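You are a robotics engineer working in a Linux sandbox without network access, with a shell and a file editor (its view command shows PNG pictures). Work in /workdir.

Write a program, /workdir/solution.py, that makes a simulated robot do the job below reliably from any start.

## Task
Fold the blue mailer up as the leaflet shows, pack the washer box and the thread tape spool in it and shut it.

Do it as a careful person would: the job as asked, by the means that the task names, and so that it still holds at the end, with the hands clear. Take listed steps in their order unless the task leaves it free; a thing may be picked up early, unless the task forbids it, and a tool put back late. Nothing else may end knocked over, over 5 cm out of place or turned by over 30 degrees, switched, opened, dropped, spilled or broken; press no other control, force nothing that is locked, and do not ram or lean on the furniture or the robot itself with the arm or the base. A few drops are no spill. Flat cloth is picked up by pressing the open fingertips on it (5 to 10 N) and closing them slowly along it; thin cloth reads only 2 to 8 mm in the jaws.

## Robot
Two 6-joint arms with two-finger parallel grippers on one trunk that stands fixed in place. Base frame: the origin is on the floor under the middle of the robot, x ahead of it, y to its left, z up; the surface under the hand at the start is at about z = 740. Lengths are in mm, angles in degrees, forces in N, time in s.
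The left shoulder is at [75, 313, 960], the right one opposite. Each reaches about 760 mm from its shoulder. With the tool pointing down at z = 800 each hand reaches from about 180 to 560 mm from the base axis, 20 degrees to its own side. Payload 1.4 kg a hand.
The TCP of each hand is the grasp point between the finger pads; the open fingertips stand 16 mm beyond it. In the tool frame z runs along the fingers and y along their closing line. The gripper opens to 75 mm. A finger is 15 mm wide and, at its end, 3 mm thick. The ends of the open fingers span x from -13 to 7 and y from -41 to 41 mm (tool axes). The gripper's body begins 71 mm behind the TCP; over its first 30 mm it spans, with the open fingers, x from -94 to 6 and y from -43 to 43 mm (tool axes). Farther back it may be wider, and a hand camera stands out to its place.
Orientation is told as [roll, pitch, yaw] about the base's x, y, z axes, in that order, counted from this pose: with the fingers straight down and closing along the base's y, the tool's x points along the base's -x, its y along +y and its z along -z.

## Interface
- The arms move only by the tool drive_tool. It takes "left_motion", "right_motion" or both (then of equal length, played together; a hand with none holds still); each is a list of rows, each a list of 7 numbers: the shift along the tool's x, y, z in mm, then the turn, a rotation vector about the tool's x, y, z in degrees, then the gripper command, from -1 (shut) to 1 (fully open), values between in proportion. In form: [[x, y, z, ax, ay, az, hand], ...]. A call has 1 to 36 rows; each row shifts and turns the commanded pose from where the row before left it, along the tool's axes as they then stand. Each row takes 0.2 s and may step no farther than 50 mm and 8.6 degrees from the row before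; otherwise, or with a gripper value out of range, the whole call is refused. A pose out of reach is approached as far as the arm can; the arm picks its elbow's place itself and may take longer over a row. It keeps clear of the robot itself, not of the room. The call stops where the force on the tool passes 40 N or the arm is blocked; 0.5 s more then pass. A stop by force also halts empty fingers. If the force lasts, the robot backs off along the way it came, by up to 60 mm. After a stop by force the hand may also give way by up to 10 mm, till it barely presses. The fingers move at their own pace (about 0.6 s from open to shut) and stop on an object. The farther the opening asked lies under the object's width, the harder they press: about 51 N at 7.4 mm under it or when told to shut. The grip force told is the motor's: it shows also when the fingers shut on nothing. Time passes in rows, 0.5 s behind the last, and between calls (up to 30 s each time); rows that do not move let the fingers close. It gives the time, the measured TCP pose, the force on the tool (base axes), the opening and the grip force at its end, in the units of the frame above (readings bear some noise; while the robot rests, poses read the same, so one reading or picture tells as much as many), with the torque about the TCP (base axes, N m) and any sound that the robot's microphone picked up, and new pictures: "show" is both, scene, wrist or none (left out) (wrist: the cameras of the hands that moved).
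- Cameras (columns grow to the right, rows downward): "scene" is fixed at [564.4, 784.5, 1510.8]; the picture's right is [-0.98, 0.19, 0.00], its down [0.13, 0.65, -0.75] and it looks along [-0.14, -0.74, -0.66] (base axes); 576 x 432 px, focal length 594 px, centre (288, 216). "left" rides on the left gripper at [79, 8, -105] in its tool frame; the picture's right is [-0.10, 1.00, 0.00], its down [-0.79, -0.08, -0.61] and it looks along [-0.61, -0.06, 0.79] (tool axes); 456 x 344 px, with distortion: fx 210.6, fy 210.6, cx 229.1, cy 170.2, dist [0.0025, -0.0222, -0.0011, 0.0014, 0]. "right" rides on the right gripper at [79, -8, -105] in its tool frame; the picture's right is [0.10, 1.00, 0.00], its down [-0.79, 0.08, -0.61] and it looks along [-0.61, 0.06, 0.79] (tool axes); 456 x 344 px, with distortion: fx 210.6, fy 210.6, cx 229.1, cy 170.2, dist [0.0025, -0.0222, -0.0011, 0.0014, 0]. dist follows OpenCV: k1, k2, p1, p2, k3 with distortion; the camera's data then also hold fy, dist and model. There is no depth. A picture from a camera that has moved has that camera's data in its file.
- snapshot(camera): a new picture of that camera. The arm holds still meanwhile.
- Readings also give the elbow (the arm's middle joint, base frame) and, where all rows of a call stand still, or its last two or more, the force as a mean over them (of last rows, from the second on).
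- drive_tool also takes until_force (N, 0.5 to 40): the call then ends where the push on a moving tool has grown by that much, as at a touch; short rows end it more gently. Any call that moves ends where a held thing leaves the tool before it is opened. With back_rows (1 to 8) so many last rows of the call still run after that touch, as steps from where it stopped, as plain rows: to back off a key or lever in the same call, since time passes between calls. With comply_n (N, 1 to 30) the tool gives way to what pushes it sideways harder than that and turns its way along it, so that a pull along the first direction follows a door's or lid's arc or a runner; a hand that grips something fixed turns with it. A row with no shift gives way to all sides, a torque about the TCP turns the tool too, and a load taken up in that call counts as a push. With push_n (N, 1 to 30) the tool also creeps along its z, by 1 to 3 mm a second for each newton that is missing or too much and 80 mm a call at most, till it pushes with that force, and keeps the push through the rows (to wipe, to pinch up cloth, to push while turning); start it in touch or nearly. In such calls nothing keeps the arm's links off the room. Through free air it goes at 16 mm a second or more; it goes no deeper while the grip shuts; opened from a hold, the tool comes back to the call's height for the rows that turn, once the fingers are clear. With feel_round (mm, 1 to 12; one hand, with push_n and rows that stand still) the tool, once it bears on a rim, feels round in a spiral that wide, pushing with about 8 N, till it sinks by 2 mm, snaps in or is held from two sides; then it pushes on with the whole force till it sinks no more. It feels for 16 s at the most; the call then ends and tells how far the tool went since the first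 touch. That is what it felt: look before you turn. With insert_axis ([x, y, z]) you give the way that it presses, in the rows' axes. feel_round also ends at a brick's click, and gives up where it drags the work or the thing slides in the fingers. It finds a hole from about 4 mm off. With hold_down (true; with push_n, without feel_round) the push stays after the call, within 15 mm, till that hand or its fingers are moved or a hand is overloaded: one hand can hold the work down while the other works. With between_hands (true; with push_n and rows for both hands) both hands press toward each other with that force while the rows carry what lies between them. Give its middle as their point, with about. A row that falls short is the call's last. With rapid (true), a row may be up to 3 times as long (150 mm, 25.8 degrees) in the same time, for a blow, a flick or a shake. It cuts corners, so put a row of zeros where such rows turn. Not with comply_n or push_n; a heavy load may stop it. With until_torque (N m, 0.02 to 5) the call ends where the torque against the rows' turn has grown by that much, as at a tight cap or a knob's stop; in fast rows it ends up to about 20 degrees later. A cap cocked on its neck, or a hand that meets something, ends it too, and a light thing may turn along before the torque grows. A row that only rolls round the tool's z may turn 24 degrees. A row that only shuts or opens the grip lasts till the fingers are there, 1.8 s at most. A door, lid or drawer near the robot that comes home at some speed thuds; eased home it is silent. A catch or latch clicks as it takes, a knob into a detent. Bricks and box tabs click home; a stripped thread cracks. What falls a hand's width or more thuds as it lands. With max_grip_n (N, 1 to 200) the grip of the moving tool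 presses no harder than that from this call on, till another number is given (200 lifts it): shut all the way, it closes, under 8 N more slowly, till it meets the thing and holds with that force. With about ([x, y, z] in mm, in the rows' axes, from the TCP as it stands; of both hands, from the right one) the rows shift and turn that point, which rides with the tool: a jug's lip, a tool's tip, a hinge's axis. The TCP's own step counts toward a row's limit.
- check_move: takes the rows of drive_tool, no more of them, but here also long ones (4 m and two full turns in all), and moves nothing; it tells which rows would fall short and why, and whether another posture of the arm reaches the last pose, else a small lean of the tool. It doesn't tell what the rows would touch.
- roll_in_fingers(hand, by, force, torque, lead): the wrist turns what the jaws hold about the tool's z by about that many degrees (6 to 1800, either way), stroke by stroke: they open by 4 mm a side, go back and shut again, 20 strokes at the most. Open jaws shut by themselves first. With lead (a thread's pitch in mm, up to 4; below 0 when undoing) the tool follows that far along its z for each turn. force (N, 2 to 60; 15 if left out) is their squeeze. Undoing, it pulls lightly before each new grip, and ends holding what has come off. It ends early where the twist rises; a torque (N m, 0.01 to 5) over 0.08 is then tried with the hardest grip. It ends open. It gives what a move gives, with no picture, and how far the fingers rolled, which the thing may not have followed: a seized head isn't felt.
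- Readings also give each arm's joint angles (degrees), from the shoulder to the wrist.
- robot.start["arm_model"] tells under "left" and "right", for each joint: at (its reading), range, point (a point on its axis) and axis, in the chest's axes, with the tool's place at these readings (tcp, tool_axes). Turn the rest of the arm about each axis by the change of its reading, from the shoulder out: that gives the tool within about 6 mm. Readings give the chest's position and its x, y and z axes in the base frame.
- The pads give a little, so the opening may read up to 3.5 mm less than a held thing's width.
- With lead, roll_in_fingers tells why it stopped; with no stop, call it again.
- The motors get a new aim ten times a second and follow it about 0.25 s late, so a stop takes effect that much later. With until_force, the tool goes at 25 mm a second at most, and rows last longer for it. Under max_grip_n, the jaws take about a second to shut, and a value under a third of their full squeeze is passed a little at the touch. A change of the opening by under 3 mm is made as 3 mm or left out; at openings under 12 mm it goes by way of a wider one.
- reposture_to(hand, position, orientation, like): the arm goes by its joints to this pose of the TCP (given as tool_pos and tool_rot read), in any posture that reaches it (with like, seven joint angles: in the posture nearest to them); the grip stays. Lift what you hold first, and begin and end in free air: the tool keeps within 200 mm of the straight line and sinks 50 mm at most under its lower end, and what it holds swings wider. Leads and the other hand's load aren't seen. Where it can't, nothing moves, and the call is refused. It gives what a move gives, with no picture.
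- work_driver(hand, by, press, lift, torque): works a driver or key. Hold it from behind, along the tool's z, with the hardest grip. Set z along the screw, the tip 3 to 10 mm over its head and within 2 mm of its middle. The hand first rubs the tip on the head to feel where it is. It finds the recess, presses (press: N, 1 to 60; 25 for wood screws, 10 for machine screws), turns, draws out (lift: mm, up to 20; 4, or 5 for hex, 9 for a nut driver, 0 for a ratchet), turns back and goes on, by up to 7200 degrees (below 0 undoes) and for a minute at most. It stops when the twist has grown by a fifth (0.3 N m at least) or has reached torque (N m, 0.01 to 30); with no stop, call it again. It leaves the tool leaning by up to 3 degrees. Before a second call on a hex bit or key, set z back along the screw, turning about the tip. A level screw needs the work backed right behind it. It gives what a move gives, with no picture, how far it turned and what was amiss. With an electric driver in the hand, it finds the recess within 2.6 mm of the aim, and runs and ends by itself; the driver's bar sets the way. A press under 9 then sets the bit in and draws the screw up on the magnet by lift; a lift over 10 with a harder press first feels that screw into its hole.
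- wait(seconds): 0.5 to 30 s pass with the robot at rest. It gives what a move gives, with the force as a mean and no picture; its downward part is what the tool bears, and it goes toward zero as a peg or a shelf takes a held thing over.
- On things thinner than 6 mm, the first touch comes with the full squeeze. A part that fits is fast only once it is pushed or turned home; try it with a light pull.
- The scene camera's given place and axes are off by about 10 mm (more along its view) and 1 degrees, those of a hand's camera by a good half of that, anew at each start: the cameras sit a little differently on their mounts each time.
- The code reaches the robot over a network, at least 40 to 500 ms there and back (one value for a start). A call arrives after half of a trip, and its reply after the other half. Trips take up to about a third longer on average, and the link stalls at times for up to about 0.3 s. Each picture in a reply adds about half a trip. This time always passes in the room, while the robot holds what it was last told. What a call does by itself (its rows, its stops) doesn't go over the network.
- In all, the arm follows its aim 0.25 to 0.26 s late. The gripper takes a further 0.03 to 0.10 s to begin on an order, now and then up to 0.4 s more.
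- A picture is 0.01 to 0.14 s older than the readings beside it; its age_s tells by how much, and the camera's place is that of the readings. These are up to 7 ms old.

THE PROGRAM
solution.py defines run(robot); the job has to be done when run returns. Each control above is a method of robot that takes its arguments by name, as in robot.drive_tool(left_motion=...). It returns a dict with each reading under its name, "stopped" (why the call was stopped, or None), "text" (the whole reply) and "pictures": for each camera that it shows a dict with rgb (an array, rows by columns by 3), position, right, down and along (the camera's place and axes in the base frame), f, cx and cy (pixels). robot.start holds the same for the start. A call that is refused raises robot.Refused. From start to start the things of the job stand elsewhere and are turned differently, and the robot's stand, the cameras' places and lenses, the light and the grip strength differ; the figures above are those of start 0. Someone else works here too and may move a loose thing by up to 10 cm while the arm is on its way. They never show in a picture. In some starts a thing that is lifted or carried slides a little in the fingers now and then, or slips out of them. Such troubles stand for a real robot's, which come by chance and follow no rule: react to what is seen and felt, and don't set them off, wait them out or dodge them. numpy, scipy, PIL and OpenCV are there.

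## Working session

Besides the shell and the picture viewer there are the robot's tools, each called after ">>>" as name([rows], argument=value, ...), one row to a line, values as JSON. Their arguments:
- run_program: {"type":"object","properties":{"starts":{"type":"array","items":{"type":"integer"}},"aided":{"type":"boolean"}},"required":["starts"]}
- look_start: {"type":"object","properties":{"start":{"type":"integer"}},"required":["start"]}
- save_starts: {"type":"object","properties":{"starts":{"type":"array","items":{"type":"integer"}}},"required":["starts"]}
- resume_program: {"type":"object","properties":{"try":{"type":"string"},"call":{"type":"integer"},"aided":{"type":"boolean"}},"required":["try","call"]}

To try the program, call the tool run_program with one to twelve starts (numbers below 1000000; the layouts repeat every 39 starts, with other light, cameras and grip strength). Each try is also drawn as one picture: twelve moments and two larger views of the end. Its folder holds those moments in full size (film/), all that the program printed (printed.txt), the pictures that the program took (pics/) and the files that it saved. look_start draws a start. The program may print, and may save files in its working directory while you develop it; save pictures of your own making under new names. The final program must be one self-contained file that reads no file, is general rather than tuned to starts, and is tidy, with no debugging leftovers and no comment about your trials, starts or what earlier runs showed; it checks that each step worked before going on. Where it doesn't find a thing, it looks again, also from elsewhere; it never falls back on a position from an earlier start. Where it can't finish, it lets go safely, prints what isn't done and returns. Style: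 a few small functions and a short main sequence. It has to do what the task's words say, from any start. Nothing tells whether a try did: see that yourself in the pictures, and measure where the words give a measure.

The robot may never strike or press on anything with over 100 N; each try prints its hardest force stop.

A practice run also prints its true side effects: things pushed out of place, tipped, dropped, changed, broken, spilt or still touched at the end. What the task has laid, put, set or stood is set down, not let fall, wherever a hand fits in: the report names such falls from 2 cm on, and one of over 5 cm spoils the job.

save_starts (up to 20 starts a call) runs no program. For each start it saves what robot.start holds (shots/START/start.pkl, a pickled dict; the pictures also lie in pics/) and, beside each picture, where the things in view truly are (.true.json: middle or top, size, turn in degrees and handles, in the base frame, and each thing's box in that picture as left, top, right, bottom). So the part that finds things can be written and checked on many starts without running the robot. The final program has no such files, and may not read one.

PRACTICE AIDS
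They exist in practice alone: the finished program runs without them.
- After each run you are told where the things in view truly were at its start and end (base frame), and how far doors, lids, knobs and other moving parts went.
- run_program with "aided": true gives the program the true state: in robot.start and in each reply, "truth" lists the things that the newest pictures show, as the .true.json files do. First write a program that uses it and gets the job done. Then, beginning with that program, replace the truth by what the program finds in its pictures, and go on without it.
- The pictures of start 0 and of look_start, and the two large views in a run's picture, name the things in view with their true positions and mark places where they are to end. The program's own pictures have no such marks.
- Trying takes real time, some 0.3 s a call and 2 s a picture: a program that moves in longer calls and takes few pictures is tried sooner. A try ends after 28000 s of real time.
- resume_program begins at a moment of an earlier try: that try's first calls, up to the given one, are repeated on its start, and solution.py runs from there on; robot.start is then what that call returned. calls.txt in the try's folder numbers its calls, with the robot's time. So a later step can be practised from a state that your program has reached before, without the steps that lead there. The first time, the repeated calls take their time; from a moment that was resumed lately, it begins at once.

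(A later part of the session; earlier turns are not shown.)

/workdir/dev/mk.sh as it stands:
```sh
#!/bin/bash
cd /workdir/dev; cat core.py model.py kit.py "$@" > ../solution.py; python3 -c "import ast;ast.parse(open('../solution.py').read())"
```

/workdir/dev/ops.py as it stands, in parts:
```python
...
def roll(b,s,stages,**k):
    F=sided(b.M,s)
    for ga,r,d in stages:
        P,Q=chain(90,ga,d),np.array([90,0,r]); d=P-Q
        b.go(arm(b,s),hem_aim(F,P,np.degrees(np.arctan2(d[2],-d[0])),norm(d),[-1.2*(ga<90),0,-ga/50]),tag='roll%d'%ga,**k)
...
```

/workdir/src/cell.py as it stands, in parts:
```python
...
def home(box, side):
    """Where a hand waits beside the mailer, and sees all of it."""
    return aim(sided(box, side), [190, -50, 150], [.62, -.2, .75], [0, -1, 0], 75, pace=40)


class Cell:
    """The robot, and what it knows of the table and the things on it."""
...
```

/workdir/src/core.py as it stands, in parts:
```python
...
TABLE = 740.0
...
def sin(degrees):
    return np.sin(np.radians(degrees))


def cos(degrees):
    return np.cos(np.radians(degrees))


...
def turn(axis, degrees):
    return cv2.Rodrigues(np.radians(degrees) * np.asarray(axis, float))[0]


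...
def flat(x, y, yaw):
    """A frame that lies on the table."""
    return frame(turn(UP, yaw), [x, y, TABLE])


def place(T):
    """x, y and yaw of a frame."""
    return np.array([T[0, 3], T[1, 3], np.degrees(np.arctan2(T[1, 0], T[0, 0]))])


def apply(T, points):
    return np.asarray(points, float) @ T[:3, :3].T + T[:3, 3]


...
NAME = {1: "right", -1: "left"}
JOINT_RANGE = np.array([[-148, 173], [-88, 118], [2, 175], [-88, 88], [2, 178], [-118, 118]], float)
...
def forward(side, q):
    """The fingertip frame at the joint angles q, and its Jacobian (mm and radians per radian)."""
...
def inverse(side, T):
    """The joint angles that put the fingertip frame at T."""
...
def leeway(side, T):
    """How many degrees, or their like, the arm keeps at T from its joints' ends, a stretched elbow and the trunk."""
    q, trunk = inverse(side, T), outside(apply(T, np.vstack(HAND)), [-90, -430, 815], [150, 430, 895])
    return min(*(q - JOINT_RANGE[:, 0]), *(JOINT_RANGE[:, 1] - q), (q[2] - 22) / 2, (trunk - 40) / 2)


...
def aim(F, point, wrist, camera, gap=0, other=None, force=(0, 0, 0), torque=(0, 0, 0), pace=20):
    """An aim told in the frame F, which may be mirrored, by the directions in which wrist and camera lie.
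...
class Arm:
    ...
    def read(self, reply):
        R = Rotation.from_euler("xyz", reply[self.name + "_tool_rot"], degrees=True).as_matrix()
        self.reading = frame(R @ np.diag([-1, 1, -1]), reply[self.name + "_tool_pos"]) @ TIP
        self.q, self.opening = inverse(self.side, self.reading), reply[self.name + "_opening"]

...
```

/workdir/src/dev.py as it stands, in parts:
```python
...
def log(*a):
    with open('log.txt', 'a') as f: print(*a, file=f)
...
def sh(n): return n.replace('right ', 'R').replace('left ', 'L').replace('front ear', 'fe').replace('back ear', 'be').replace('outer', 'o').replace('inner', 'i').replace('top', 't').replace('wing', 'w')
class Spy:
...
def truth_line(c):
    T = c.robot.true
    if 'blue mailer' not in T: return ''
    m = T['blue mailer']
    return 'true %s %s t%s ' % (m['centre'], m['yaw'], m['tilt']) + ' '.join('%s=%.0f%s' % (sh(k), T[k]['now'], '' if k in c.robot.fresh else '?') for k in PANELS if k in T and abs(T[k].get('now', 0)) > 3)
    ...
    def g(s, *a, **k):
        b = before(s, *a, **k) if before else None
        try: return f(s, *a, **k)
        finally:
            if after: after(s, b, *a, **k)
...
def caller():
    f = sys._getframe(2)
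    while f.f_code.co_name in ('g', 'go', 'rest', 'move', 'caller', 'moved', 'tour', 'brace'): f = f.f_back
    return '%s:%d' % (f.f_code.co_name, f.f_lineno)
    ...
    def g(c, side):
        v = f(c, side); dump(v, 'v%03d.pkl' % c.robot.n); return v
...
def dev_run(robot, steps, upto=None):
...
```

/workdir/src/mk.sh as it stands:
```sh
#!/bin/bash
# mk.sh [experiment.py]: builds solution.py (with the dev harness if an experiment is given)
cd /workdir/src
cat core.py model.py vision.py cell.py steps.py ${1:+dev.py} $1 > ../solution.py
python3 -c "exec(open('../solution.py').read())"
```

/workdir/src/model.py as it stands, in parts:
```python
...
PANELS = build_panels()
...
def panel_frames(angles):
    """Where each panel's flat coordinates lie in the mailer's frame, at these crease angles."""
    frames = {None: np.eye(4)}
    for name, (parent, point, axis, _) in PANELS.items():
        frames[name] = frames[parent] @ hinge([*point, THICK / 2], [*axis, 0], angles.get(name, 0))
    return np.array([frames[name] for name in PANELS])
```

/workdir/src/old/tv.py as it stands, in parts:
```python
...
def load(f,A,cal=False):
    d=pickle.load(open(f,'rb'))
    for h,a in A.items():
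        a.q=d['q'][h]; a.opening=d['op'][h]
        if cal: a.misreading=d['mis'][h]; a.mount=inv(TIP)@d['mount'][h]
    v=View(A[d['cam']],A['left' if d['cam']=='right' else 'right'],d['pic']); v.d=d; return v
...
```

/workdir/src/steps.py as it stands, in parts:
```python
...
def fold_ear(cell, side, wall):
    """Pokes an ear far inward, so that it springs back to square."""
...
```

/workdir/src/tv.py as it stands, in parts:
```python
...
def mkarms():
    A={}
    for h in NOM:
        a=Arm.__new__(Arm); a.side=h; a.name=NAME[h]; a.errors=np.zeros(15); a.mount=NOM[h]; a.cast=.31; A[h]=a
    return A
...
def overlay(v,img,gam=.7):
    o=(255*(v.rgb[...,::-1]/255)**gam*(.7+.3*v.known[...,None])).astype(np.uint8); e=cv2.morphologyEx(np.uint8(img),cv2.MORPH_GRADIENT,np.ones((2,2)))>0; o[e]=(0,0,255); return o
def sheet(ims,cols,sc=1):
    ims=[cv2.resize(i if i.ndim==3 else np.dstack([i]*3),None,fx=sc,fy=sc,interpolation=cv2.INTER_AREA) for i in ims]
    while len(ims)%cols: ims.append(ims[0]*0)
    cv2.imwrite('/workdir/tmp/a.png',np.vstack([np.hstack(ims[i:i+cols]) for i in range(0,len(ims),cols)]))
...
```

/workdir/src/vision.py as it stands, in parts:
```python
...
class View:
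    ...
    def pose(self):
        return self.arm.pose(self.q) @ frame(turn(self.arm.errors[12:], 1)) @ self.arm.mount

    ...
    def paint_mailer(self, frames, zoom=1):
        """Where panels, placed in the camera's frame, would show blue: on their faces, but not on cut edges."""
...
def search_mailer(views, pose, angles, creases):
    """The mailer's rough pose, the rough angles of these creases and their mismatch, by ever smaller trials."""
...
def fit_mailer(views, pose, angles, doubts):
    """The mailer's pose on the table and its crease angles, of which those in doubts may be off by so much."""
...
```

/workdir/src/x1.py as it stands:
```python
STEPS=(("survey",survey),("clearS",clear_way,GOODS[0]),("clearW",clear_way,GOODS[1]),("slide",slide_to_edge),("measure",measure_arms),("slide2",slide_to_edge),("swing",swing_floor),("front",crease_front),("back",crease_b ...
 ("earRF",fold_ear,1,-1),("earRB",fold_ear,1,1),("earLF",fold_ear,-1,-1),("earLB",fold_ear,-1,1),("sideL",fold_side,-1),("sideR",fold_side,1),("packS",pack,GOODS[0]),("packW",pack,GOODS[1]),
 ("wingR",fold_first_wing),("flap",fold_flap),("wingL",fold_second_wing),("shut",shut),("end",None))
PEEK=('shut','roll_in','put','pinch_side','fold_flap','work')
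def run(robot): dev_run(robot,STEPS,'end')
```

```bash
cd /workdir; cat > src/lg.sh <<'E'
#!/bin/bash
# lg.sh run start from [to]
sed -n "/== $3/,/== ${4:-zzz}/p" /workdir/runs/$(printf %03d $((10#$1)))_start$2/log.txt | grep -v '^        edge' | sed -E 's/ +/ /g; s/\[ /[/g; s/\.0\b//g; s/\. / /g; s/\.\]/]/g' | cut -c1-${W:-170}
E
chmod +x src/lg.sh; src/lg.sh 50 0 survey; src/lg.sh 50 18 sideL; src/lg.sh 50 36 sideL; src/lg.sh 50 4 earLB
```

```text
== survey (call 0)
 #1 survey:777 t4 r p[349 -339 970] e[-0.7 0.9 0.5] o75 | l p[349 340 970] e[-0.6 0.3 0.2] o75
 #4 survey:777 t6 r p[381 -140 969] e[0.7 -0.4 -1.5] o75 | l p[379 140 970] e[-0.7 -0.1 -0.2] o75
 #7 survey:777 t9 r p[449 -259 960] e[-1.1 0.8 -0.2] o75 | l p[450 259 959] e[-0.1 -1.5 -0.7] o75
 LOOK 9 survey:784 cpu 1.9 est [357.2 18.1 -136 ] 
 true [364, 16, 741] -137 t0 
== clearS (call 7)
 #10 pick:1185 t15 l p[-226 81 90] e[1.5 -0.2 0 ] o75
 #12 pick:1187 t22 l p[-245 129 27] e[2.2 -1.1 -4 ] o0
FAILED clearS the thread tape spool wasn't caught
 true [364, 16, 741] -137 t0 
end 21.6 cpu 5
== sideL (call 80)
 #82 raise_side:1053 t262 r p[51 -54 55] e[0.9 0.4 1 ] o2.5
 #83 raise_side:1054 t265 l p[-188 -3 47] e[-0 -1.9 1.2] o0
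 #84 raise_side:1056 t266 r p[43 -54 38] e[0.9 0.3 2.7] o2.5
 #85 raise_side:1057 t269 l p[-103 -1 87] e[0.7 -0.9 1.9] o53.8
 #86 roll_in:1068 t272 l p[-68 4 57] e[-0.9 3.9 4.4] o49.2
 true [397, -23, 741] -93 t0 front=88 back=73 Rfe=94 Rbe=91 Lo=90 Lt=66 Li=28 Lfe=91 Lbe=100
 #88 let_go:974 t277 r p[188 -54 149] e[-0.9 -3.1 -0.7] o75
 #89 fold_side:1109 t283 r p[63 53 116] e[0.8 2.9 2.6] o8.7
 #90 roll_in:1068 t284 l p[-77 3 35] e[2.5 3.1 4.1] o19.6
 true [391, -26, 741] -97 t0 front=83 back=84 Rfe=94? Rbe=90 Lo=90 Lt=80 Li=80 Lfe=90 Lbe=90
 #92 pinch_side:1080 t286 l p[-70 1 6] e[-1.8 1.4 2 ] o38.8
 true [393, -25, 741] -94 t0 front=82 back=87 Rfe=94? Rbe=90 Lo=88 Lt=78 Li=73 Lfe=89 Lbe=89
 #94 pinch_side:1082 t289 l p[-83 -2 12] e[0.3 -2.2 0.5] o20.7
 true [388, -20, 744] -93 t2 front=82 back=85 Rfe=94? Rbe=90 Lo=89 Lt=76 Li=94 Lfe=89 Lbe=89
 #96 pinch_side:1085 t290 l p[-85 -3 10] e[-1.9 -3.2 -0.8] o8.7
 true [387, -23, 744] -94 t0 front=82 back=85 Rfe=94? Rbe=90 Lo=90 Lt=70 Li=110 Lfe=90 Lbe=90
 #98 pinch_side:1086 t293 l p[-88 -9 4] e[-5.2 -8.6 -6.8] o8.7
 true [384, -21, 742] -93 t0 front=82 back=85 Rfe=94? Rbe=90 Lo=90 Lt=71 Li=110 Lfe=90 Lbe=90
 #101 pinch_side:1088 t298 l p[-84 -5 7] e[-6.8 -4.8 -3.9] o17.9
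 true [386, -22, 741] -94 t0 front=82 back=85 Rfe=94? Rbe=90 Lo=90 Lt=72 Li=107 Lfe=90 Lbe=90
 #103 pinch_side:1089 t300 l p[-72 2 87] e[-0.7 1.8 2.1] o65.7
 true [386, -22, 741] -94 t0 front=82 back=85 Rfe=94? Rbe=90 Lo=90 Lt=72 Li=107 Lfe=90 Lbe=90
 #105 pinch_side:1090 t303 l p[-191 -51 151] e[0.4 1.7 1.4] o74.7
 true [386, -22, 741] -94 t0 front=82 back=85 Rfe=93 Rbe=90 Lo=90? Lt=72 Li=107? Lfe=90? Lbe=90?
 LOOK 107 fold_side:1115 cpu 1.3 est [393.1 -22.9 -93 ] front=82 back=84 Rt=6 Ri=4 Rfe=95 Rbe=88 Rw=3 Lo=90 Lt=95 Li=90 Lfe=94 Lbe=89
 true [386, -22, 741] -94 t0 front=82 back=85 Rfe=93 Rbe=90 Lo=90? Lt=72 Li=107? Lfe=90? Lbe=90?
 TEXT 108 heard: click, click
 #108 press_side:1097 t311 l p[-83 -6 58] e[-3 -6.4 -3 ] o0
 #110 press_side:1099 t319 l p[-192 -48 150] e[-0.2 -1.8 -0.2] o75
 #111 fold_side:1119 t324 r p[188 -38 153] e[-0.2 2 3.2] o75
 LOOK 113 fold_side:1120 cpu 2 est [393 -21.3 -92.8] front=88 back=86 Rt=4 Rfe=96 Rbe=90 Lo=90 Lt=94 Li=89 Lfe=94 Lbe=89
 true [386, -22, 741] -93 t0 front=88? back=87? Rfe=93 Rbe=90 Lo=90 Lt=90 Li=90 Lfe=89 Lbe=89
== sideR (call 111)
 #114 take_front_wall:1004 t333 l p[-45 -51 36] e[0.2 -2 0.8] o2.5
 LOOK 115 take_front_wall:1009 cpu 0.9 est [397.8 -20.9 -92.6] front=88 back=87 Rfe=96 Rbe=92 Lo=92 Lt=94 Li=88 Lfe=92 Lbe=89
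 true [392, -23, 742] -93 t0 front=88 back=88 Rfe=93 Rbe=90 Lo=90 Lt=90 Li=90 Lfe=90 Lbe=89
 #116 raise_side:1053 t335 l p[-52 -55 50] e[-3.1 -3.2 -3.8] o2.5
 #117 raise_side:1054 t338 r p[191 1 45] e[1.5 -2.2 -0.9] o0
 #118 raise_side:1056 t339 l p[-44 -55 36] e[-3 -0.5 0.8] o2.5
 #119 raise_side:1057 t342 r p[104 -4 82] e[0.1 -3.6 -3.1] o54
 #120 roll_in:1068 t345 r p[68 3 52] e[0.6 3.1 0.4] o47.9
 true [394, -18, 742] -92 t0 front=89 back=88? Ro=90 Rt=88 Ri=11 Rfe=93 Rbe=90 Lo=90 Lt=89 Li=90 Lfe=90 Lbe=89
 #122 let_go:974 t350 l p[-188 -49 150] e[-0.4 -0.3 0.2] o75
 #123 fold_side:1109 t356 l p[-63 52 114] e[-1 1.6 0.4] o7.4
 #124 roll_in:1068 t358 r p[74 4 37] e[-5 4.4 6 ] o22.2
 true [393, -13, 741] -91 t0 front=89 back=88? Ro=89 Rt=98 Ri=60 Rfe=90 Rbe=90 Lo=90? Lt=89 Li=90? Lfe=90? Lbe=90
 #126 pinch_side:1080 t360 r p[69 2 8] e[1.5 1.9 4 ] o36.3
 true [393, -18, 741] -91 t0 front=89 back=89 Ro=89 Rt=98 Ri=54 Rfe=89 Rbe=89 Lo=90? Lt=89 Li=90 Lfe=90? Lbe=90
 #128 pinch_side:1082 t362 r p[85 -1 11] e[1.7 -0.7 -2 ] o23
 true [390, -26, 743] -92 t1 front=89 back=89 Ro=89 Rt=84 Ri=82 Rfe=89 Rbe=89 Lo=90? Lt=89 Li=90 Lfe=90? Lbe=90
 #130 pinch_side:1085 t363 r p[85 -2 10] e[2 -2.2 -2.5] o8.7
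 true [389, -21, 742] -93 t0 front=89 back=89? Ro=90 Rt=75 Ri=105 Rfe=90 Rbe=90 Lo=90 Lt=89 Li=90 Lfe=90? Lbe=90
 #132 pinch_side:1086 t366 r p[89 -4 7] e[5.8 -4.3 -5.5] o8.6
 true [388, -21, 742] -93 t0 front=89 back=89? Ro=90 Rt=76 Ri=104 Rfe=90 Rbe=90 Lo=90 Lt=89 Li=90 Lfe=90? Lbe=90
 #135 pinch_side:1088 t371 r p[87 -4 8] e[9.3 -3.9 -4.8] o17.9
 true [389, -21, 741] -93 t0 front=89 back=89? Ro=90 Rt=78 Ri=101 Rfe=90 Rbe=90 Lo=90 Lt=89 Li=90 Lfe=90? Lbe=90
 #137 pinch_side:1089 t373 r p[73 2 85] e[1.8 2.4 -0.5] o65.5
 true [390, -19, 741] -93 t0 front=89? back=89? Ro=90 Rt=78 Ri=101 Rfe=90 Rbe=90 Lo=90 Lt=89 Li=90 Lfe=90? Lbe=90
 #139 pinch_side:1090 t376 r p[193 -46 149] e[0.7 0.5 -1.4] o74.7
 true [390, -19, 741] -93 t0 front=89 back=89 Ro=90? Rt=78 Ri=101? Rfe=90? Rbe=90? Lo=90 Lt=89 Li=90 Lfe=90 Lbe=90
 LOOK 141 fold_side:1115 cpu 1.2 est [398.5 -16.4 -92.3] front=88 back=88 flap=3 Ro=91 Rt=93 Ri=91 Rfe=96 Rbe=92 Lo=91 Lt=93 Li=87 Lfe=91 Lbe=89
 true [390, -19, 741] -93 t0 front=89 back=89 Ro=90? Rt=78 Ri=101? Rfe=90? Rbe=90? Lo=90 Lt=89 Li=90 Lfe=90 Lbe=90
 TEXT 142 heard: click, click
 #142 press_side:1097 t384 r p[80 -3 61] e[0.5 -3.8 0.3] o0
 #144 press_side:1099 t392 r p[194 -46 150] e[0.3 0 0.1] o75
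 #145 fold_side:1119 t397 l p[-185 -49 150] e[0.8 0.3 0.3] o75
 LOOK 147 fold_side:1120 cpu 1.5 est [398.2 -19 -92.1] front=88 back=88 lid=3 Ro=92 Rt=91 Ri=89 Rfe=95 Rbe=92 Lo=90 Lt=93 Li=87 Lfe=91 Lbe=90
 true [390, -19, 741] -92 t0 front=89? back=89? Ro=90 Rt=91 Ri=88 Rfe=90 Rbe=90 Lo=90 Lt=89 Li=90 Lfe=90 Lbe=90
== packS (call 145)
 #148 pick:1185 t402 l p[-127 202 82] e[-1.8 1 1.7] o75
 #150 pick:1187 t407 l p[-107 267 25] e[-1.4 -2.5 -6.8] o50.7
 #151 put:1199 t412 l p[29 13 65] e[-1.9 -2.9 -2.8] o50.7
 true [390, -19, 741] -92 t0 front=89 back=89 Ro=90 Rt=91 Ri=88 Rfe=90 Rbe=90 Lo=90 Lt=89 Li=90 Lfe=90? Lbe=90?
 #153 put:1201 t414 l p[29 13 8] e[-2 -3.1 -1.2] o50.7
 true [390, -20, 741] -92 t0 front=89 back=89 Ro=90 Rt=91 Ri=88 Rfe=90 Rbe=90 Lo=90 Lt=89? Li=90 Lfe=90 Lbe=90
 #155 put:1204 t417 l p[29 -12 100] e[-2.2 2 -2.6] o58.7
 true [388, -24, 741] -90 t0 front=89 back=89 Ro=90 Rt=91 Ri=88 Rfe=90 Rbe=90 Lo=90? Lt=89 Li=90 Lfe=90? Lbe=90?
 #157 pack:1249 t421 l p[-189 -45 151] e[-0 3.6 0.8] o74.9
 LOOK 159 pack:1250 cpu 1.7 est [397 -22.7 -89.7] front=89 back=87 Ro=92 Rt=90 Ri=88 Rfe=94 Rbe=92 Lo=91 Lt=92 Li=87 Lfe=91 Lbe=90
 true [388, -24, 741] -90 t0 front=89? back=89? Ro=90 Rt=91 Ri=88 Rfe=90 Rbe=90 Lo=90 Lt=89 Li=90 Lfe=90 Lbe=90
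== packW (call 157)
 #160 pick:1185 t425 l p[-250 150 88] e[-0.5 -3.6 -2.2] o74.9
 #162 pick:1187 t432 l p[-236 205 27] e[4.4 -2.6 -4.6] o0
FAILED packW the washer box wasn't caught
 true [388, -24, 741] -90 t0 front=89 back=89? Ro=90 Rt=91 Ri=88 Rfe=90 Rbe=90 Lo=90 Lt=89? Li=90? Lfe=90? Lbe=90
end 432.3 cpu 31
== sideL (call 101)
 #103 raise_side:1053 t309 r p[52 -56 54] e[1 0.5 -0.2] o2.5
 #104 raise_side:1054 t311 l p[-186 -0 46] e[1 -1 -0.4] o0
 #105 raise_side:1056 t313 r p[44 -56 37] e[1 -0.1 1.3] o2.5
 #106 raise_side:1057 t315 l p[-101 -1 85] e[0.5 -1.4 -0.1] o54
 #107 roll_in:1068 t318 l p[-67 3 55] e[-0 3.1 3.2] o49.6
 true [407, 1, 741] -89 t0 front=88 back=72 Rfe=91 Rbe=88 Lo=90 Lt=65 Li=31 Lfe=90 Lbe=100
 #109 let_go:974 t324 r p[188 -57 150] e[-0.2 -0.7 0.5] o74.5
 #110 fold_side:1109 t330 r p[62 51 114] e[-0.5 1.2 0.9] o7.8
 #111 roll_in:1068 t332 l p[-77 -1 31] e[2 -0.6 0.4] o22.7
 true [400, 2, 741] -93 t0 front=84 back=84 Rfe=91? Rbe=88 Lo=90 Lt=88 Li=70 Lfe=90 Lbe=90
 #113 pinch_side:1080 t334 l p[-70 2 6] e[-1.8 2 2.2] o36.5
 true [401, 2, 741] -93 t0 front=84 back=85 Rfe=91? Rbe=88 Lo=89 Lt=87 Li=66 Lfe=89 Lbe=89
 #115 pinch_side:1082 t336 l p[-83 -1 10] e[0.4 -1.4 -0.9] o19.1
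 true [400, 5, 743] -91 t1 front=83 back=85 Rfe=91? Rbe=88 Lo=89 Lt=74 Li=97 Lfe=89 Lbe=89
 #117 pinch_side:1085 t337 l p[-84 -2 10] e[-0.7 -2.2 -1.2] o8.6
 true [400, 2, 744] -90 t0 front=83 back=86 Rfe=91? Rbe=88 Lo=90 Lt=70 Li=110 Lfe=90 Lbe=90
 #119 pinch_side:1086 t340 l p[-88 -8 5] e[-4.8 -7.7 -6.3] o8.6
 true [397, 5, 742] -90 t0 front=83 back=86 Rfe=91? Rbe=88 Lo=90 Lt=71 Li=109 Lfe=90 Lbe=90
 #122 pinch_side:1088 t345 l p[-85 -5 7] e[-7.5 -5.4 -4.6] o17.6
 true [398, 4, 741] -90 t0 front=83 back=85 Rfe=91? Rbe=88 Lo=90 Lt=70 Li=109 Lfe=90 Lbe=90
 #124 pinch_side:1089 t347 l p[-72 3 87] e[-0.7 3.2 1.8] o66.1
 true [395, -7, 741] -90 t0 front=83 back=84 Rfe=91? Rbe=88 Lo=52 Lt=48 Li=64 Lfe=87 Lbe=89
 #126 pinch_side:1090 t350 l p[-191 -52 150] e[0.7 1.6 0 ] o75
 true [394, -7, 741] -91 t0 front=83 back=83 Rfe=91 Rbe=88 Lo=52? Lt=48 Li=64 Lfe=87? Lbe=89?
 LOOK 128 fold_side:1115 cpu 1.3 est [395.6 -11.4 -91.2] front=82 back=85 Rt=6 Ri=4 Rfe=96 Rbe=84 Lo=76 Lt=96 Li=103 Lfe=88 Lbe=90
 true [394, -7, 741] -91 t0 front=82 back=83 Rfe=91 Rbe=88 Lo=52? Lt=48 Li=64 Lfe=87? Lbe=89?
FAILED sideL a side has sprung open
 true [394, -7, 741] -91 t0 front=82 back=83 Rfe=91 Rbe=88 Lo=52? Lt=48 Li=64 Lfe=87? Lbe=89?
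end 350 cpu 27
== earLB (call 116)
 #118 fold_ear:1025 t320 l p[-80 69 29] e[-19.2 32.7 13.7] o0
 #120 fold_ear:1028 t332 l p[-191 -48 151] e[-0 0.7 1 ] o74.9
 LOOK 121 fold_ear:1029 cpu 1 est [395.2 -75.2 -96.9] front=89 back=78 Rt=4 Ri=4 Rfe=91 Rbe=86 Lfe=94 Lbe=4
 true [401, -75, 741] -97 t0 front=88 back=80 Rfe=89 Rbe=89 Lfe=90 Lbe=14?
FAILED earLB an ear doesn't stay in
 true [401, -75, 741] -97 t0 front=88 back=80 Rfe=89 Rbe=89 Lfe=90 Lbe=14?
end 331.5 cpu 30
```

```bash
cd /workdir/src; cat > dry.py <<'E'
exec(open('tv.py').read())
# dry run of a step on a stub cell: prints joints/leeway of each aim
class Stub(Cell):
    def __init__(s,y,angles={},verbose=False):
        s.arms=mkarms(); s.bench=s.box=flat(400,y,-90+y/10); s.angles={**dict.fromkeys(PANELS,0),**angles}; s.holder=s.held=s.grip=None; s.clicks=0; s.out=[]; s.goods={}
        for h,a in s.arms.items(): a.aim=home(s.box,h); a.q=a.wanted=inverse(h,a.aim.pose); a.opening=2.5; a.lead=np.zeros(6)
    def move(s,ways,**k):
        for h,w in ways.items():
            for a in w: s.out.append((caller(),h,a)); s.arms[h].aim=a; s.arms[h].q=inverse(h,a.pose)
    def wait(s,t): pass
    def look(s,*g):
        if g: s.angles.update(g[0])
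    def show(s,below=8):
        for c,h,a in s.out:
            l=leeway(h,a.pose)
            if l<below: print('  ',c,NAME[h][0],apply(inv(s.bench),a.pose[:3,3]).round(),inverse(h,a.pose).round(),'%.0f'%l)
        s.out=[]
def check(*a): pass
E
cat > t9.py <<'E'
exec(open('dry.py').read())
for y in (0,-76):
    for side in (-1,1):
        print(y,side); c=Stub(y,dict(front=86,back=74)); c.holder=-side; fold_ear(c,side,1); c.show(12)
E
python3 t9.py; python3 - <<'E'
import glob,re
for f in sorted(glob.glob('/workdir/runs/050*/film/*')): print(f,end=' ')
E
```

```text
0 -1
   fold_ear:263 l [-180.  100.   85.] [-4. 67. 52. 84. 50. 85.] 4
   fold_ear:263 l [-67.  26.  18.] [ 16.  41. 117.   6.  61. 108.] 10
   fold_ear:263 l [-56.  35.  15.] [ 18.  41. 119.  -1.  64. 109.] 9
   fold_ear:266 l [-68.  25.  19.] [ 15.  41. 116.   7.  60. 108.] 10
0 1
   fold_ear:263 r [180. 100.  85.] [-4. 67. 52. 84. 50. 85.] 4
   fold_ear:263 r [67. 26. 18.] [ 16.  41. 117.   6.  61. 108.] 10
   fold_ear:263 r [56. 35. 15.] [ 18.  41. 119.  -1.  64. 109.] 9
   fold_ear:266 r [68. 25. 19.] [ 15.  41. 116.   7.  60. 108.] 10
-76 -1
   fold_ear:263 l [-180.  100.   85.] [  7.  86.  14. 100.  49.  89.] -12
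   fold_ear:263 l [-147.   87.   49.] [11. 84. 25. 88. 48. 94.] 0
   fold_ear:263 l [-121.   77.   21.] [14. 80. 40. 74. 47. 98.] 9
   fold_ear:263 l [-79.  23.  22.] [ 23.  49.  97.  23.  58. 108.] 10
   fold_ear:263 l [-67.  26.  18.] [ 25.  48. 101.  13.  61. 110.] 8
   fold_ear:263 l [-56.  35.  15.] [ 27.  48. 103.   6.  65. 111.] 7
   fold_ear:266 l [-68.  25.  19.] [ 25.  48. 101.  14.  61. 110.] 8
   fold_ear:266 l [-81.  22.  23.] [ 23.  49.  96.  23.  58. 108.] 10
-76 1
   fold_ear:263 r [180. 100.  85.] [-16.  60.  66.  80.  52.  80.] 8
/workdir/runs/050_start0/film/00_0s.png /workdir/runs/050_start0/film/01_0s.png /workdir/runs/050_start0/film/02_6s.png /workdir/runs/050_start0/film/03_6s.png /workdir/runs/050_start0/film/04_6s.png /workdir/runs/050_start0/film/05_15s.png /workdir/runs/050_start0/film/06_15s.png /workdir/runs/050_start0/film/07_22s.png /workdir/runs/050_start0/film/08_22s.png /workdir/runs/050_start0/film/09_22s.png /workdir/runs/050_start0/film/10_22s.png /workdir/runs/050_start0/film/11_22s.png /workdir/runs/050_start18/film/00_0s.png /workdir/runs/050_start18/film/01_21s.png /workdir/runs/050_start18/film/02_44s.png /workdir/runs/050_start18/film/03_77s.png /workdir/runs/050_start18/film/04_102s.png /workdir/runs/050_start18/film/05_130s.png /workdir/runs/050_start18/film/06_169s.png /workdir/runs/050_start18/film/07_207s.png /workdir/runs/050_start18/film/08_248s.png /workdir/runs/050_start18/film/09_311s.png /workdir/runs/050_start18/film/10_369s.png /workdir/runs/050_start18/film/11_433s.png /workdir/runs/050_start36/film/00_0s.png /workdir/runs/050_start36/film/01_26s.png /workdir/runs/050_start36/film/02_46s.png /workdir/runs/050_start36/film/03_74s.png /workdir/runs/050_start36/film/04_99s.png /workdir/runs/050_start36/film/05_123s.png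 /workdir/runs/050_start36/film/06_148s.png /workdir/runs/050_start36/film/07_177s.png /workdir/runs/050_start36/film/08_216s.png /workdir/runs/050_start36/film/09_260s.png /workdir/runs/050_start36/film/10_311s.png /workdir/runs/050_start36/film/11_352s.png /workdir/runs/050_start4/film/00_0s.png /workdir/runs/050_start4/film/01_22s.png /workdir/runs/050_start4/film/02_47s.png /workdir/runs/050_start4/film/03_60s.png /workdir/runs/050_start4/film/04_84s.png /workdir/runs/050_start4/film/05_106s.png /workdir/runs/050_start4/film/06_131s.png /workdir/runs/050_start4/film/07_167s.png /workdir/runs/050_start4/film/08_213s.png /workdir/runs/050_start4/film/09_243s.png /workdir/runs/050_start4/film/10_294s.png /workdir/runs/050_start4/film/11_333s.png 
```

```bash
cd /workdir/src; cat >> dry.py <<'E'
def handpts(gap):
    D=[0,2,8,16,26,36,46,56,72,87]; TH=[3,3.4,4.5,5.9,7.6,11.6,15.8,20,24,27]; XM=[-4,-6,-12,-20.6,-28.8,-37,-45.6,-54,-68,-72]
    P={'tip':[],'fing':[]}
    for d in np.arange(0,88,4.):
        for x in np.linspace(np.interp(d,D,XM),6,6):
            for y in (0,np.interp(d,D,TH)*np.interp(x,[np.interp(d,D,XM),6],[.5,1])):
                for s in(-1,1): P['tip' if d<25 else 'fing'].append([x,s*(gap/2+y),-d])
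    P['palm']=np.mgrid[-94:7:10,-43:44:8.6,-117:-86:10].reshape(3,-1).T
    a=np.arange(0,360,30); P['cyl']=[[-44+32*cos(t),32*sin(t),-d] for t in a for d in range(117,200,12)]
    P['cam']=np.r_[np.mgrid[60:101:10,-22:23:11,-146:-109:12].reshape(3,-1).T,np.linspace([-10,0,-150],[80,0,-135],10)]
    return {k:np.array(v,float) for k,v in P.items()}
def armpts(side,q,gap):
    T=forward(side,q)[0]; H={k:apply(T,v) for k,v in handpts(gap).items()}
    J5=apply(T,[-44,0,-182.3]); R=turn([0,0,side],q[0])@turn([0,1,0],q[1]+q[2]-90+q[3]); a=np.arange(0,360,30)
    H['hous']=np.array([J5+R@[32*cos(t),32*sin(t),d] for t in a for d in range(0,91,15)]+[J5+R@[-74+36*cos(t),w,36*sin(t)] for t in a for w in (-36,0,36)])
    return H
def pdist(X,poly):
    poly=np.array(poly,float); a=poly; b=np.roll(poly,-1,0); p=X[:,None,:2]
    t=np.clip(((p-a)*(b-a)).sum(-1)/(((b-a)**2).sum(-1)+1e-9),0,1); d=np.linalg.norm(p-a-t[...,None]*(b-a),axis=-1).min(1)
    ins=(((a[:,1]>p[...,1])!=(b[:,1]>p[...,1]))&(p[...,0]<(b[:,0]-a[:,0])*(p[...,1]-a[:,1])/(b[:,1]-a[:,1]+1e-12)+a[:,0])).sum(1)%2==1
    return np.hypot(np.where(ins,0,d),np.maximum(abs(X[:,2]-1.5)-1.5,0))
def sweep(c,angles,skip=(),near=12,tip=2,lee=8,n=3,pair=True):
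    """clearances along the recorded ways, with the box at the bench"""
    from scipy.spatial import cKDTree
    fr=dict(zip(PANELS,c.bench@panel_frames(angles))); last=dict(getattr(c,'from_',{h:home(c.bench,h) for h in NAME}))
    clip=lambda h,a:np.clip(inverse(h,a.pose),*(JOINT_RANGE+[1,-1]).T)
    for who,h,a in c.out:
        out={}
        for s in np.linspace(0,1,n+1)[1:]:
            H=armpts(h,clip(h,last[h])*(1-s)+s*clip(h,a),last[h].gap*(1-s)+s*a.gap)
            for k,X in H.items():
                for nme,F in fr.items():
                    if any(w in nme for w in skip) and k in('tip','fing'): continue
                    d=pdist(apply(inv(F),X),PANELS[nme][3]).min()
                    if d<(tip if k=='tip' else near if k!='fing' else near/2): out[k+':'+sh(nme)]=min(d,out.get(k+':'+sh(nme),99))
                if k!='tip' and X[:,2].min()-TABLE<near: out[k+':table']=min(X[:,2].min()-TABLE,out.get(k+':table',99))
            if pair:
                d=cKDTree(np.vstack(list(armpts(-h,clip(-h,last[-h]),last[-h].gap).values()))).query(np.vstack(list(H.values())))[0].min()
                if d<60: out['OTHER']=min(d,out.get('OTHER',99))
        last[h]=a; l=leeway(h,a.pose)
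        if out or l<lee: print('  ',who,NAME[h][0],apply(inv(c.bench),a.pose[:3,3]).round(),('%s lee %.0f'%(inverse(h,a.pose).round(),l)) if l<lee else '',' '.join('%s=%.0f'%kv for kv in out.items()))
    c.out=[]; c.from_=last
E
cat > t9.py <<'E'
exec(open('dry.py').read())
for y in (0,-76):
    for side in (-1,):
        print(y,side); A=dict(front=86,back=74); c=Stub(y,A); c.holder=-side; fold_ear(c,side,1); sweep(c,A,skip=['back ear'],near=20)
E
python3 t9.py
```

```text
0 -1
   fold_ear:263 l [-180.  100.   85.] [-4. 67. 52. 84. 50. 85.] lee 4 
   fold_ear:263 l [-121.   77.   21.]  palm:table=10
   fold_ear:263 l [-121.   53.   28.]  palm:table=13
   fold_ear:263 l [-115.   41.   31.]  cam:Lw=17
   fold_ear:263 l [-106.   30.   28.]  cam:Lw=13
   fold_ear:263 l [-93.  24.  25.]  palm:Lw=16
   fold_ear:263 l [-79.  23.  22.]  palm:Lw=14
   fold_ear:263 l [-67.  26.  18.]  palm:Lw=17
   fold_ear:263 l [-56.  35.  15.]  palm:Lw=15
   fold_ear:266 l [-68.  25.  19.]  palm:Lw=16
   fold_ear:266 l [-81.  22.  23.]  palm:Lw=16
   fold_ear:266 l [-101.   25.   25.]  palm:Lw=15
-76 -1
   fold_ear:263 l [-180.  100.   85.] [  7.  86.  14. 100.  49.  89.] lee -12 
   fold_ear:263 l [-147.   87.   49.] [11. 84. 25. 88. 48. 94.] lee 0 
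   fold_ear:263 l [-121.   77.   21.]  palm:table=10
   fold_ear:263 l [-121.   53.   28.]  palm:table=13
   fold_ear:263 l [-115.   41.   31.]  cam:Lw=17
   fold_ear:263 l [-106.   30.   28.]  cam:Lw=13
   fold_ear:263 l [-93.  24.  25.]  palm:Lw=16
   fold_ear:263 l [-79.  23.  22.]  palm:Lw=14
   fold_ear:263 l [-67.  26.  18.] [ 25.  48. 101.  13.  61. 110.] lee 8 palm:Lw=17
   fold_ear:263 l [-56.  35.  15.] [ 27.  48. 103.   6.  65. 111.] lee 7 palm:Lw=15
   fold_ear:266 l [-68.  25.  19.]  palm:Lw=16
   fold_ear:266 l [-81.  22.  23.]  palm:Lw=16
   fold_ear:266 l [-101.   25.   25.]  palm:Lw=15
```

```bash
cd /workdir/src; cat >> dev.py <<'E'
SPLIT = ()
def splitting(f):
    def g(c, ways, **k):
        who = caller()
        if who.split(':')[0] not in SPLIT and who not in SPLIT: return f(c, ways, **k)
        for i in range(max(map(len, ways.values()))):
            f(c, {s: [w[min(i, len(w) - 1)]] for s, w in ways.items()}, **k); k = {}
            c.robot.fresh = set(); ims = [c.robot.snapshot(camera='scene')['pictures']['scene']['rgb']] + [c.robot.snapshot(camera=NAME[s])['pictures'][NAME[s]]['rgb'] for s in (-1, 1)]
            cv2.imwrite('s%03d.png' % (c.robot.n - 3), np.hstack([cv2.resize(i, (576, 432)) for i in ims])[..., ::-1]); log('       ', truth_line(c))
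    return g
Cell.move = splitting(Cell.move)
E
cat > x2.py <<'E'
exec_steps=None
E
head -3 x1.py > steps_list.txt; cat steps_list.txt > x2.py; cat >> x2.py <<'E'
SPLIT=('fold_ear',)
def run(robot): dev_run(robot,STEPS,'sideL')
E
./mk.sh x2.py; ls ../runs/050_start4/st_*
```

```text
../runs/050_start4/st_007_clearS.pkl
../runs/050_start4/st_029_clearW.pkl
../runs/050_start4/st_038_slide.pkl
../runs/050_start4/st_063_measure.pkl
../runs/050_start4/st_078_slide2.pkl
../runs/050_start4/st_078_swing.pkl
../runs/050_start4/st_086_front.pkl
../runs/050_start4/st_090_back.pkl
../runs/050_start4/st_096_earRF.pkl
../runs/050_start4/st_103_earRB.pkl
../runs/050_start4/st_107_earLF.pkl
../runs/050_start4/st_116_earLB.pkl
```

>>> resume_program(try="050_start4", call=116, aided=true)

```text
start 4: the program ran to its end; ended at 342 s after 62 calls; force stops 0; side effects: returns front is still touched; picture: runs/051_start4/film.png
truly, at the start (base frame, mm): blue mailer middle [519.0, -269.0, 741.0], turned 121.0 degrees; washer box middle [595.0, 117.0, 749.0], turned 22.0 degrees; blue mailer inside top [515.0, -271.0, 743.0], turned 121.0 degrees; thread tape spool middle [679.0, -20.0, 748.0], turned 55.0 degrees; blue mailer right lid wing middle [327.0, -271.0, 741.0], turned to 0.0 degrees (shut 90.0, open 0.0); blue mailer right back ear middle [393.0, -218.0, 741.0], turned to 0.0 degrees (shut 90.0, open 0.0); blue mailer lid middle [378.0, -354.0, 741.0], turned to -0.0 degrees (shut 90.0, open 0.0); blue mailer tuck flap middle [312.0, -395.0, 741.0], turned to -0.0 degrees (shut 90.0, open 0.0); blue mailer back wall middle [448.0, -312.0, 741.0], turned to -0.0 degrees (shut 90.0, open 0.0); blue mailer right outer wall middle [458.0,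 -168.0, 741.0], turned to -0.0 degrees (shut 90.0, open 0.0); blue mailer right wall top middle [441.0, -141.0, 741.0], turned to 0.0 degrees (shut 90.0, open 0.0); blue mailer right inner wall middle [424.0, -114.0, 741.0], turned to 0.0 degrees (shut 90.0, open 0.0); blue mailer left lid wing middle [429.0, -438.0, 741.0], turned to 0.0 degrees (shut 90.0, open 0.0); blue mailer left back ear middle [505.0, -404.0, 741.0], turned to 0.0 degrees (shut 90.0, open 0.0); blue mailer right front ear middle [532.0, -134.0, 741.0], turned to -0.0 degrees (shut 90.0, open 0.0); blue mailer front wall middle [589.0, -226.0, 741.0], turned to 0.0 degrees (shut 90.0, open 0.0)
truly, at the end (base frame, mm): blue mailer middle [411.0, -80.0, 741.0], turned -99.0 degrees; washer box middle [581.0, 170.0, 749.0], turned -19.0 degrees; blue mailer inside top [415.0, -80.0, 743.0], turned -99.0 degrees; thread tape spool middle [699.0, 81.0, 748.0], turned 64.0 degrees; blue mailer right front ear middle [367.0, -160.0, 770.0], turned to 88.8 degrees (shut 90.0, open 0.0); blue mailer front wall middle [356.0, -72.0, 770.0], turned to 86.9 degrees (shut 90.0, open 0.0); blue mailer right outer wall middle [393.0, -196.0, 742.0], turned to 0.3 degrees (shut 90.0, open 0.0); blue mailer right back ear middle [438.0, -170.0, 775.0], turned to 88.9 degrees (shut 90.0, open 0.0); blue mailer right wall top middle [388.0, -228.0, 742.0], turned to 1.1 degrees (shut 90.0, open 0.0); blue mailer back wall middle [473.0, -89.0, 769.0], turned to 71.5 degrees (shut 90.0, open 0.0); blue mailer left front ear middle [392.0, 9.0, 770.0], turned to 90.3 degrees (shut 90.0, open 0.0); blue mailer right inner wall middle [384.0, -259.0, 743.0], turned to 0.3 degrees (shut 90.0, open 0.0); blue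 mailer right lid wing middle [484.0, -190.0, 847.0], turned to 1.0 degrees (shut 90.0, open 0.0); blue mailer lid middle [499.0, -93.0, 846.0], turned to 0.4 degrees (shut 90.0, open 0.0); blue mailer left back ear middle [464.0, -1.0, 775.0], turned to 88.4 degrees (shut 90.0, open 0.0); blue mailer left inner wall middle [438.0, 100.0, 743.0], turned to 0.5 degrees (shut 90.0, open 0.0)
truly, parts that move: blue mailer right lid wing turns from 90 (shut) to 0 (open) degrees: 0 at the start, 0 to 1.3 on the way, 1 at the end; blue mailer right back ear turns from 90 (shut) to 0 (open) degrees: 0 at the start, -3.6 to 152 on the way, 88.9 at the end; blue mailer lid turns from 90 (shut) to 0 (open) degrees: -0 at the start, -0.6 to 0.5 on the way, 0.4 at the end; blue mailer tuck flap turns from 90 (shut) to 0 (open) degrees: -0 at the start, -0 to 0.4 on the way, 0.4 at the end; blue mailer back wall turns from 90 (shut) to 0 (open) degrees: -0 at the start, -0 to 137.3 on the way, 71.5 at the end; blue mailer right outer wall turns from 90 (shut) to 0 (open) degrees: -0 at the start, -0.2 to 2.6 on the way, 0.3 at the end; blue mailer right wall top turns from 90 (shut) to 0 (open) degrees: 0 at the start, -0.3 to 2 on the way, 1.1 at the end; blue mailer right inner wall turns from 90 (shut) to 0 (open) degrees: 0 at the start, 0 to 0.3 on the way, 0.3 at the end
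```

```bash
cd /workdir; src/lg.sh 51 4 earLB; ls runs/051_start4/s*.png
```

```text
== earLB (call 116)
 #117 fold_ear:1025 t316 l p[-180 113 67] e[0.5 10.9 -16.7] o0
 true [412, -80, 741] -99 t0 front=87 back=73 Rfe=89 Rbe=89 Lfe=90
 #121 fold_ear:1025 t317 l p[-147 98 40] e[1 9.8 -8.7] o0
 true [412, -80, 741] -99 t0 front=87 back=73 Rfe=89 Rbe=89 Lfe=90
 #125 fold_ear:1025 t318 l p[-123 87 25] e[-1.5 9.4 4.9] o0
 true [412, -80, 741] -99 t0 front=87 back=73 Rfe=89 Rbe=89 Lfe=90
 #129 fold_ear:1025 t320 l p[-120 54 26] e[0.9 -0.8 -1.8] o0
 true [412, -80, 741] -99 t0 front=87 back=76 Rfe=89 Rbe=89 Lfe=90 Lbe=8
 #133 fold_ear:1025 t321 l p[-118 48 31] e[-2.2 4.8 -0.1] o0
 true [411, -80, 743] -98 t2 front=89 back=84 Rfe=89 Rbe=89 Lfe=90 Lbe=14
 #137 fold_ear:1025 t322 l p[-109 40 30] e[-3.5 7.8 1.4] o0
 true [411, -80, 743] -98 t1 front=88 back=91 Rfe=89 Rbe=89 Lfe=90 Lbe=30
 #141 fold_ear:1025 t323 l p[-96 31 28] e[-2.8 5.5 1.8] o0
 true [411, -80, 742] -98 t0 front=87 back=91 Rfe=89 Rbe=89 Lfe=90 Lbe=70
 #145 fold_ear:1025 t324 l p[-79 22 22] e[0.1 -1.8 -1.6] o0
 true [411, -80, 741] -99 t0 front=87 back=77 Rfe=89 Rbe=89 Lfe=90 Lbe=105
 #149 fold_ear:1025 t326 l p[-67 27 16] e[-0.4 -0.2 -2.4] o0
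 true [411, -80, 741] -99 t0 front=87 back=75 Rfe=89 Rbe=89 Lfe=90 Lbe=128
 #153 fold_ear:1025 t327 l p[-59 38 14] e[-2.3 1.6 -1.7] o0
 true [411, -80, 741] -99 t0 front=87 back=73 Rfe=89 Rbe=89 Lfe=90 Lbe=150
 #158 fold_ear:1028 t334 l p[-67 31 23] e[2.2 4.6 4.1] o0
 true [411, -80, 741] -99 t0 front=87 back=72 Rfe=89 Rbe=89 Lfe=90 Lbe=132
 #162 fold_ear:1028 t335 l p[-81 27 27] e[-0.3 2.8 3.5] o0
 true [411, -80, 741] -99 t0 front=87 back=72 Rfe=89 Rbe=89 Lfe=90 Lbe=106
 #166 fold_ear:1028 t337 l p[-102 30 31] e[-0.6 3.2 5.4] o0
 true [411, -80, 741] -99 t0 front=87 back=72 Rfe=89 Rbe=89 Lfe=90 Lbe=88
 #170 fold_ear:1028 t338 l p[-146 35 94] e[0.8 1.4 3 ] o0
 true [411, -80, 741] -99 t0 front=87 back=72 Rfe=89 Rbe=89 Lfe=90 Lbe=88
 #174 fold_ear:1028 t342 l p[-192 -62 150] e[-0.4 -1.8 0.4] o74.9
 true [411, -80, 741] -99 t0 front=87 back=72 Rfe=89 Rbe=89 Lfe=90 Lbe=88
 LOOK 178 fold_ear:1029 cpu 0.7 est [405.8 -79.4 -98.5] front=87 back=72 Rt=4 Ri=4 Rfe=91 Rbe=85 Lfe=94 Lbe=87
 true [411, -80, 741] -99 t0 front=87 back=72 Rfe=89 Rbe=89 Lfe=90 Lbe=88
end 341.7 cpu 2
runs/051_start4/s117.png
runs/051_start4/s121.png
runs/051_start4/s125.png
runs/051_start4/s129.png
runs/051_start4/s133.png
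runs/051_start4/s137.png
runs/051_start4/s141.png
runs/051_start4/s145.png
runs/051_start4/s149.png
runs/051_start4/s153.png
runs/051_start4/s158.png
runs/051_start4/s162.png
runs/051_start4/s166.png
runs/051_start4/s170.png
runs/051_start4/s174.png
```

```bash
cd /workdir/src; cat > lk.py <<'E'
exec(open('tv.py').read())
def getlook(run,n):
    d=load('/workdir/runs/%s/look%03d.pkl'%(run,n)); d['views']=[load('/workdir/runs/%s/v%03d.pkl'%(run,i)) for i in range(d['n']+1,d['end']+1)]
    m=d['true']['blue mailer']; d['tbox']=flat(*m['centre'][:2],m['yaw']); d['tang']={k:d['true'][k].get('now',0) if k in d['true'] else 0 for k in PANELS}; return d
def pm(v,box,ang): return v.paint_mailer(inv(v.pose())@box@panel_frames(ang))
def mis(V,box,ang): return sum((v.known*(v.blue-pm(v,box,ang)/255)**2).sum() for v in V)
def sa(a): return ' '.join('%s=%.0f'%(sh(k),v) for k,v in a.items() if abs(v)>3)
E
cat > t10.py <<'E'
exec(open('lk.py').read())
d=getlook('050_start36',128); V=d['views']; ims=[]
for g in d['args']:
    p,a,m=search_mailer(V,d['box'],{**d['angles'],**g},g); print(place(p),sa(a),m)
    p,a=fit_mailer(V,p,a,{c:15 if c in g else 3 for c in PANELS if c!='floor'}); print('   ',place(p),sa(a),mis(V,p,a)); ims.append(overlay(V[0],pm(V[0],p,a)))
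print(place(d['tbox']),sa(d['tang']))
ims.append(np.uint8(V[0].blue*255)); ims.append(V[0].rgb[...,::-1]); sheet(ims,2,1.5)
E
python3 t10.py; ./lg.sh 50 4 clearS slide
```

```text
[403.7 -11.  -96.2] front=87 back=88 Rt=6 Rfe=96 Rbe=86 Lo=90 Lt=90 Li=90 Lfe=90 Lbe=91 495.0325293423792
    [395.6 -11.4 -91.2] front=82 back=85 Rt=6 Ri=4 Rfe=96 Rbe=84 Lo=76 Lt=96 Li=103 Lfe=88 Lbe=90 833.3239486895678
[403.7 -11.  -96.2] front=87 back=88 Rt=6 Rfe=96 Rbe=86 Lo=120 Lt=54 Li=54 Lfe=90 Lbe=91 552.8230746830067
    [395.5 -11.1 -91.3] front=82 back=84 Rt=6 Ri=4 Rfe=96 Rbe=85 Lo=134 Lt=54 Li=54 Lfe=89 Lbe=90 932.6384918324827
[394.  -7. -91.] front=82 back=83 Rfe=91 Rbe=88 Lo=52 Lt=48 Li=64 Lfe=87 Lbe=89
== clearS (call 7)
 #10 pick:1185 t17 l p[266 -227 64] e[87.2 83.1 -16.1] o74.9
 #12 seek:1160 t20 r p[21 175 289] e[0.3 -0.1 -1 ] o74.9 | l p[604 -179 290] e[2.6 1.3 -0.1] o74.9
 #15 seek:1160 t22 r p[177 51 289] e[1.4 6 -0.6] o74.9 | l p[415 -102 291] e[-0.1 -0.4 0.8] o74.9
 #18 seek:1160 t25 r p[36 47 281] e[-1.4 -0.3 0.9] o74.9 | l p[480 -222 278] e[-0.4 1.5 -1.9] o74.9
 #21 draw_near:1171 t33 l p[184 -237 63] e[0.2 -0.7 -2.8] o0
 #22 pick:1185 t37 l p[244 -217 81] e[-0.9 -1.3 0.9] o74.9
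 #24 pick:1187 t42 l p[172 -241 20] e[4.6 3.2 -12.1] o49.7
 #25 put:1199 t44 l p[258 -357 26] e[2.2 2.8 -5.5] o49.7
 true [519, -269, 741] 121 t0 
 #27 put:1201 t45 l p[259 -356 9] e[3.2 3.2 3 ] o49.7
 true [519, -269, 741] 121 t0 
 #29 put:1204 t47 l p[279 -336 98] e[1.5 2.8 -1.7] o59.5
 true [519, -269, 741] 121 t0 
== clearW (call 29)
 #31 pick:1185 t50 l p[294 -213 92] e[-0.2 2.4 1.7] o74.5
 #33 pick:1187 t54 l p[286 -265 24] e[3 5.1 -7 ] o43.8
 #34 put:1199 t56 l p[328 -280 27] e[2.2 3.8 -4.6] o43.8
 true [519, -269, 741] 121 t0 
 #36 put:1201 t58 l p[328 -281 7] e[2.2 3.6 1.7] o43.8
 true [519, -269, 741] 121 t0 
 #38 put:1204 t60 l p[343 -267 97] e[-0.3 0.8 -6.2] o51.8
 true [519, -269, 741] 121 t0 
== slide (call 38)
```

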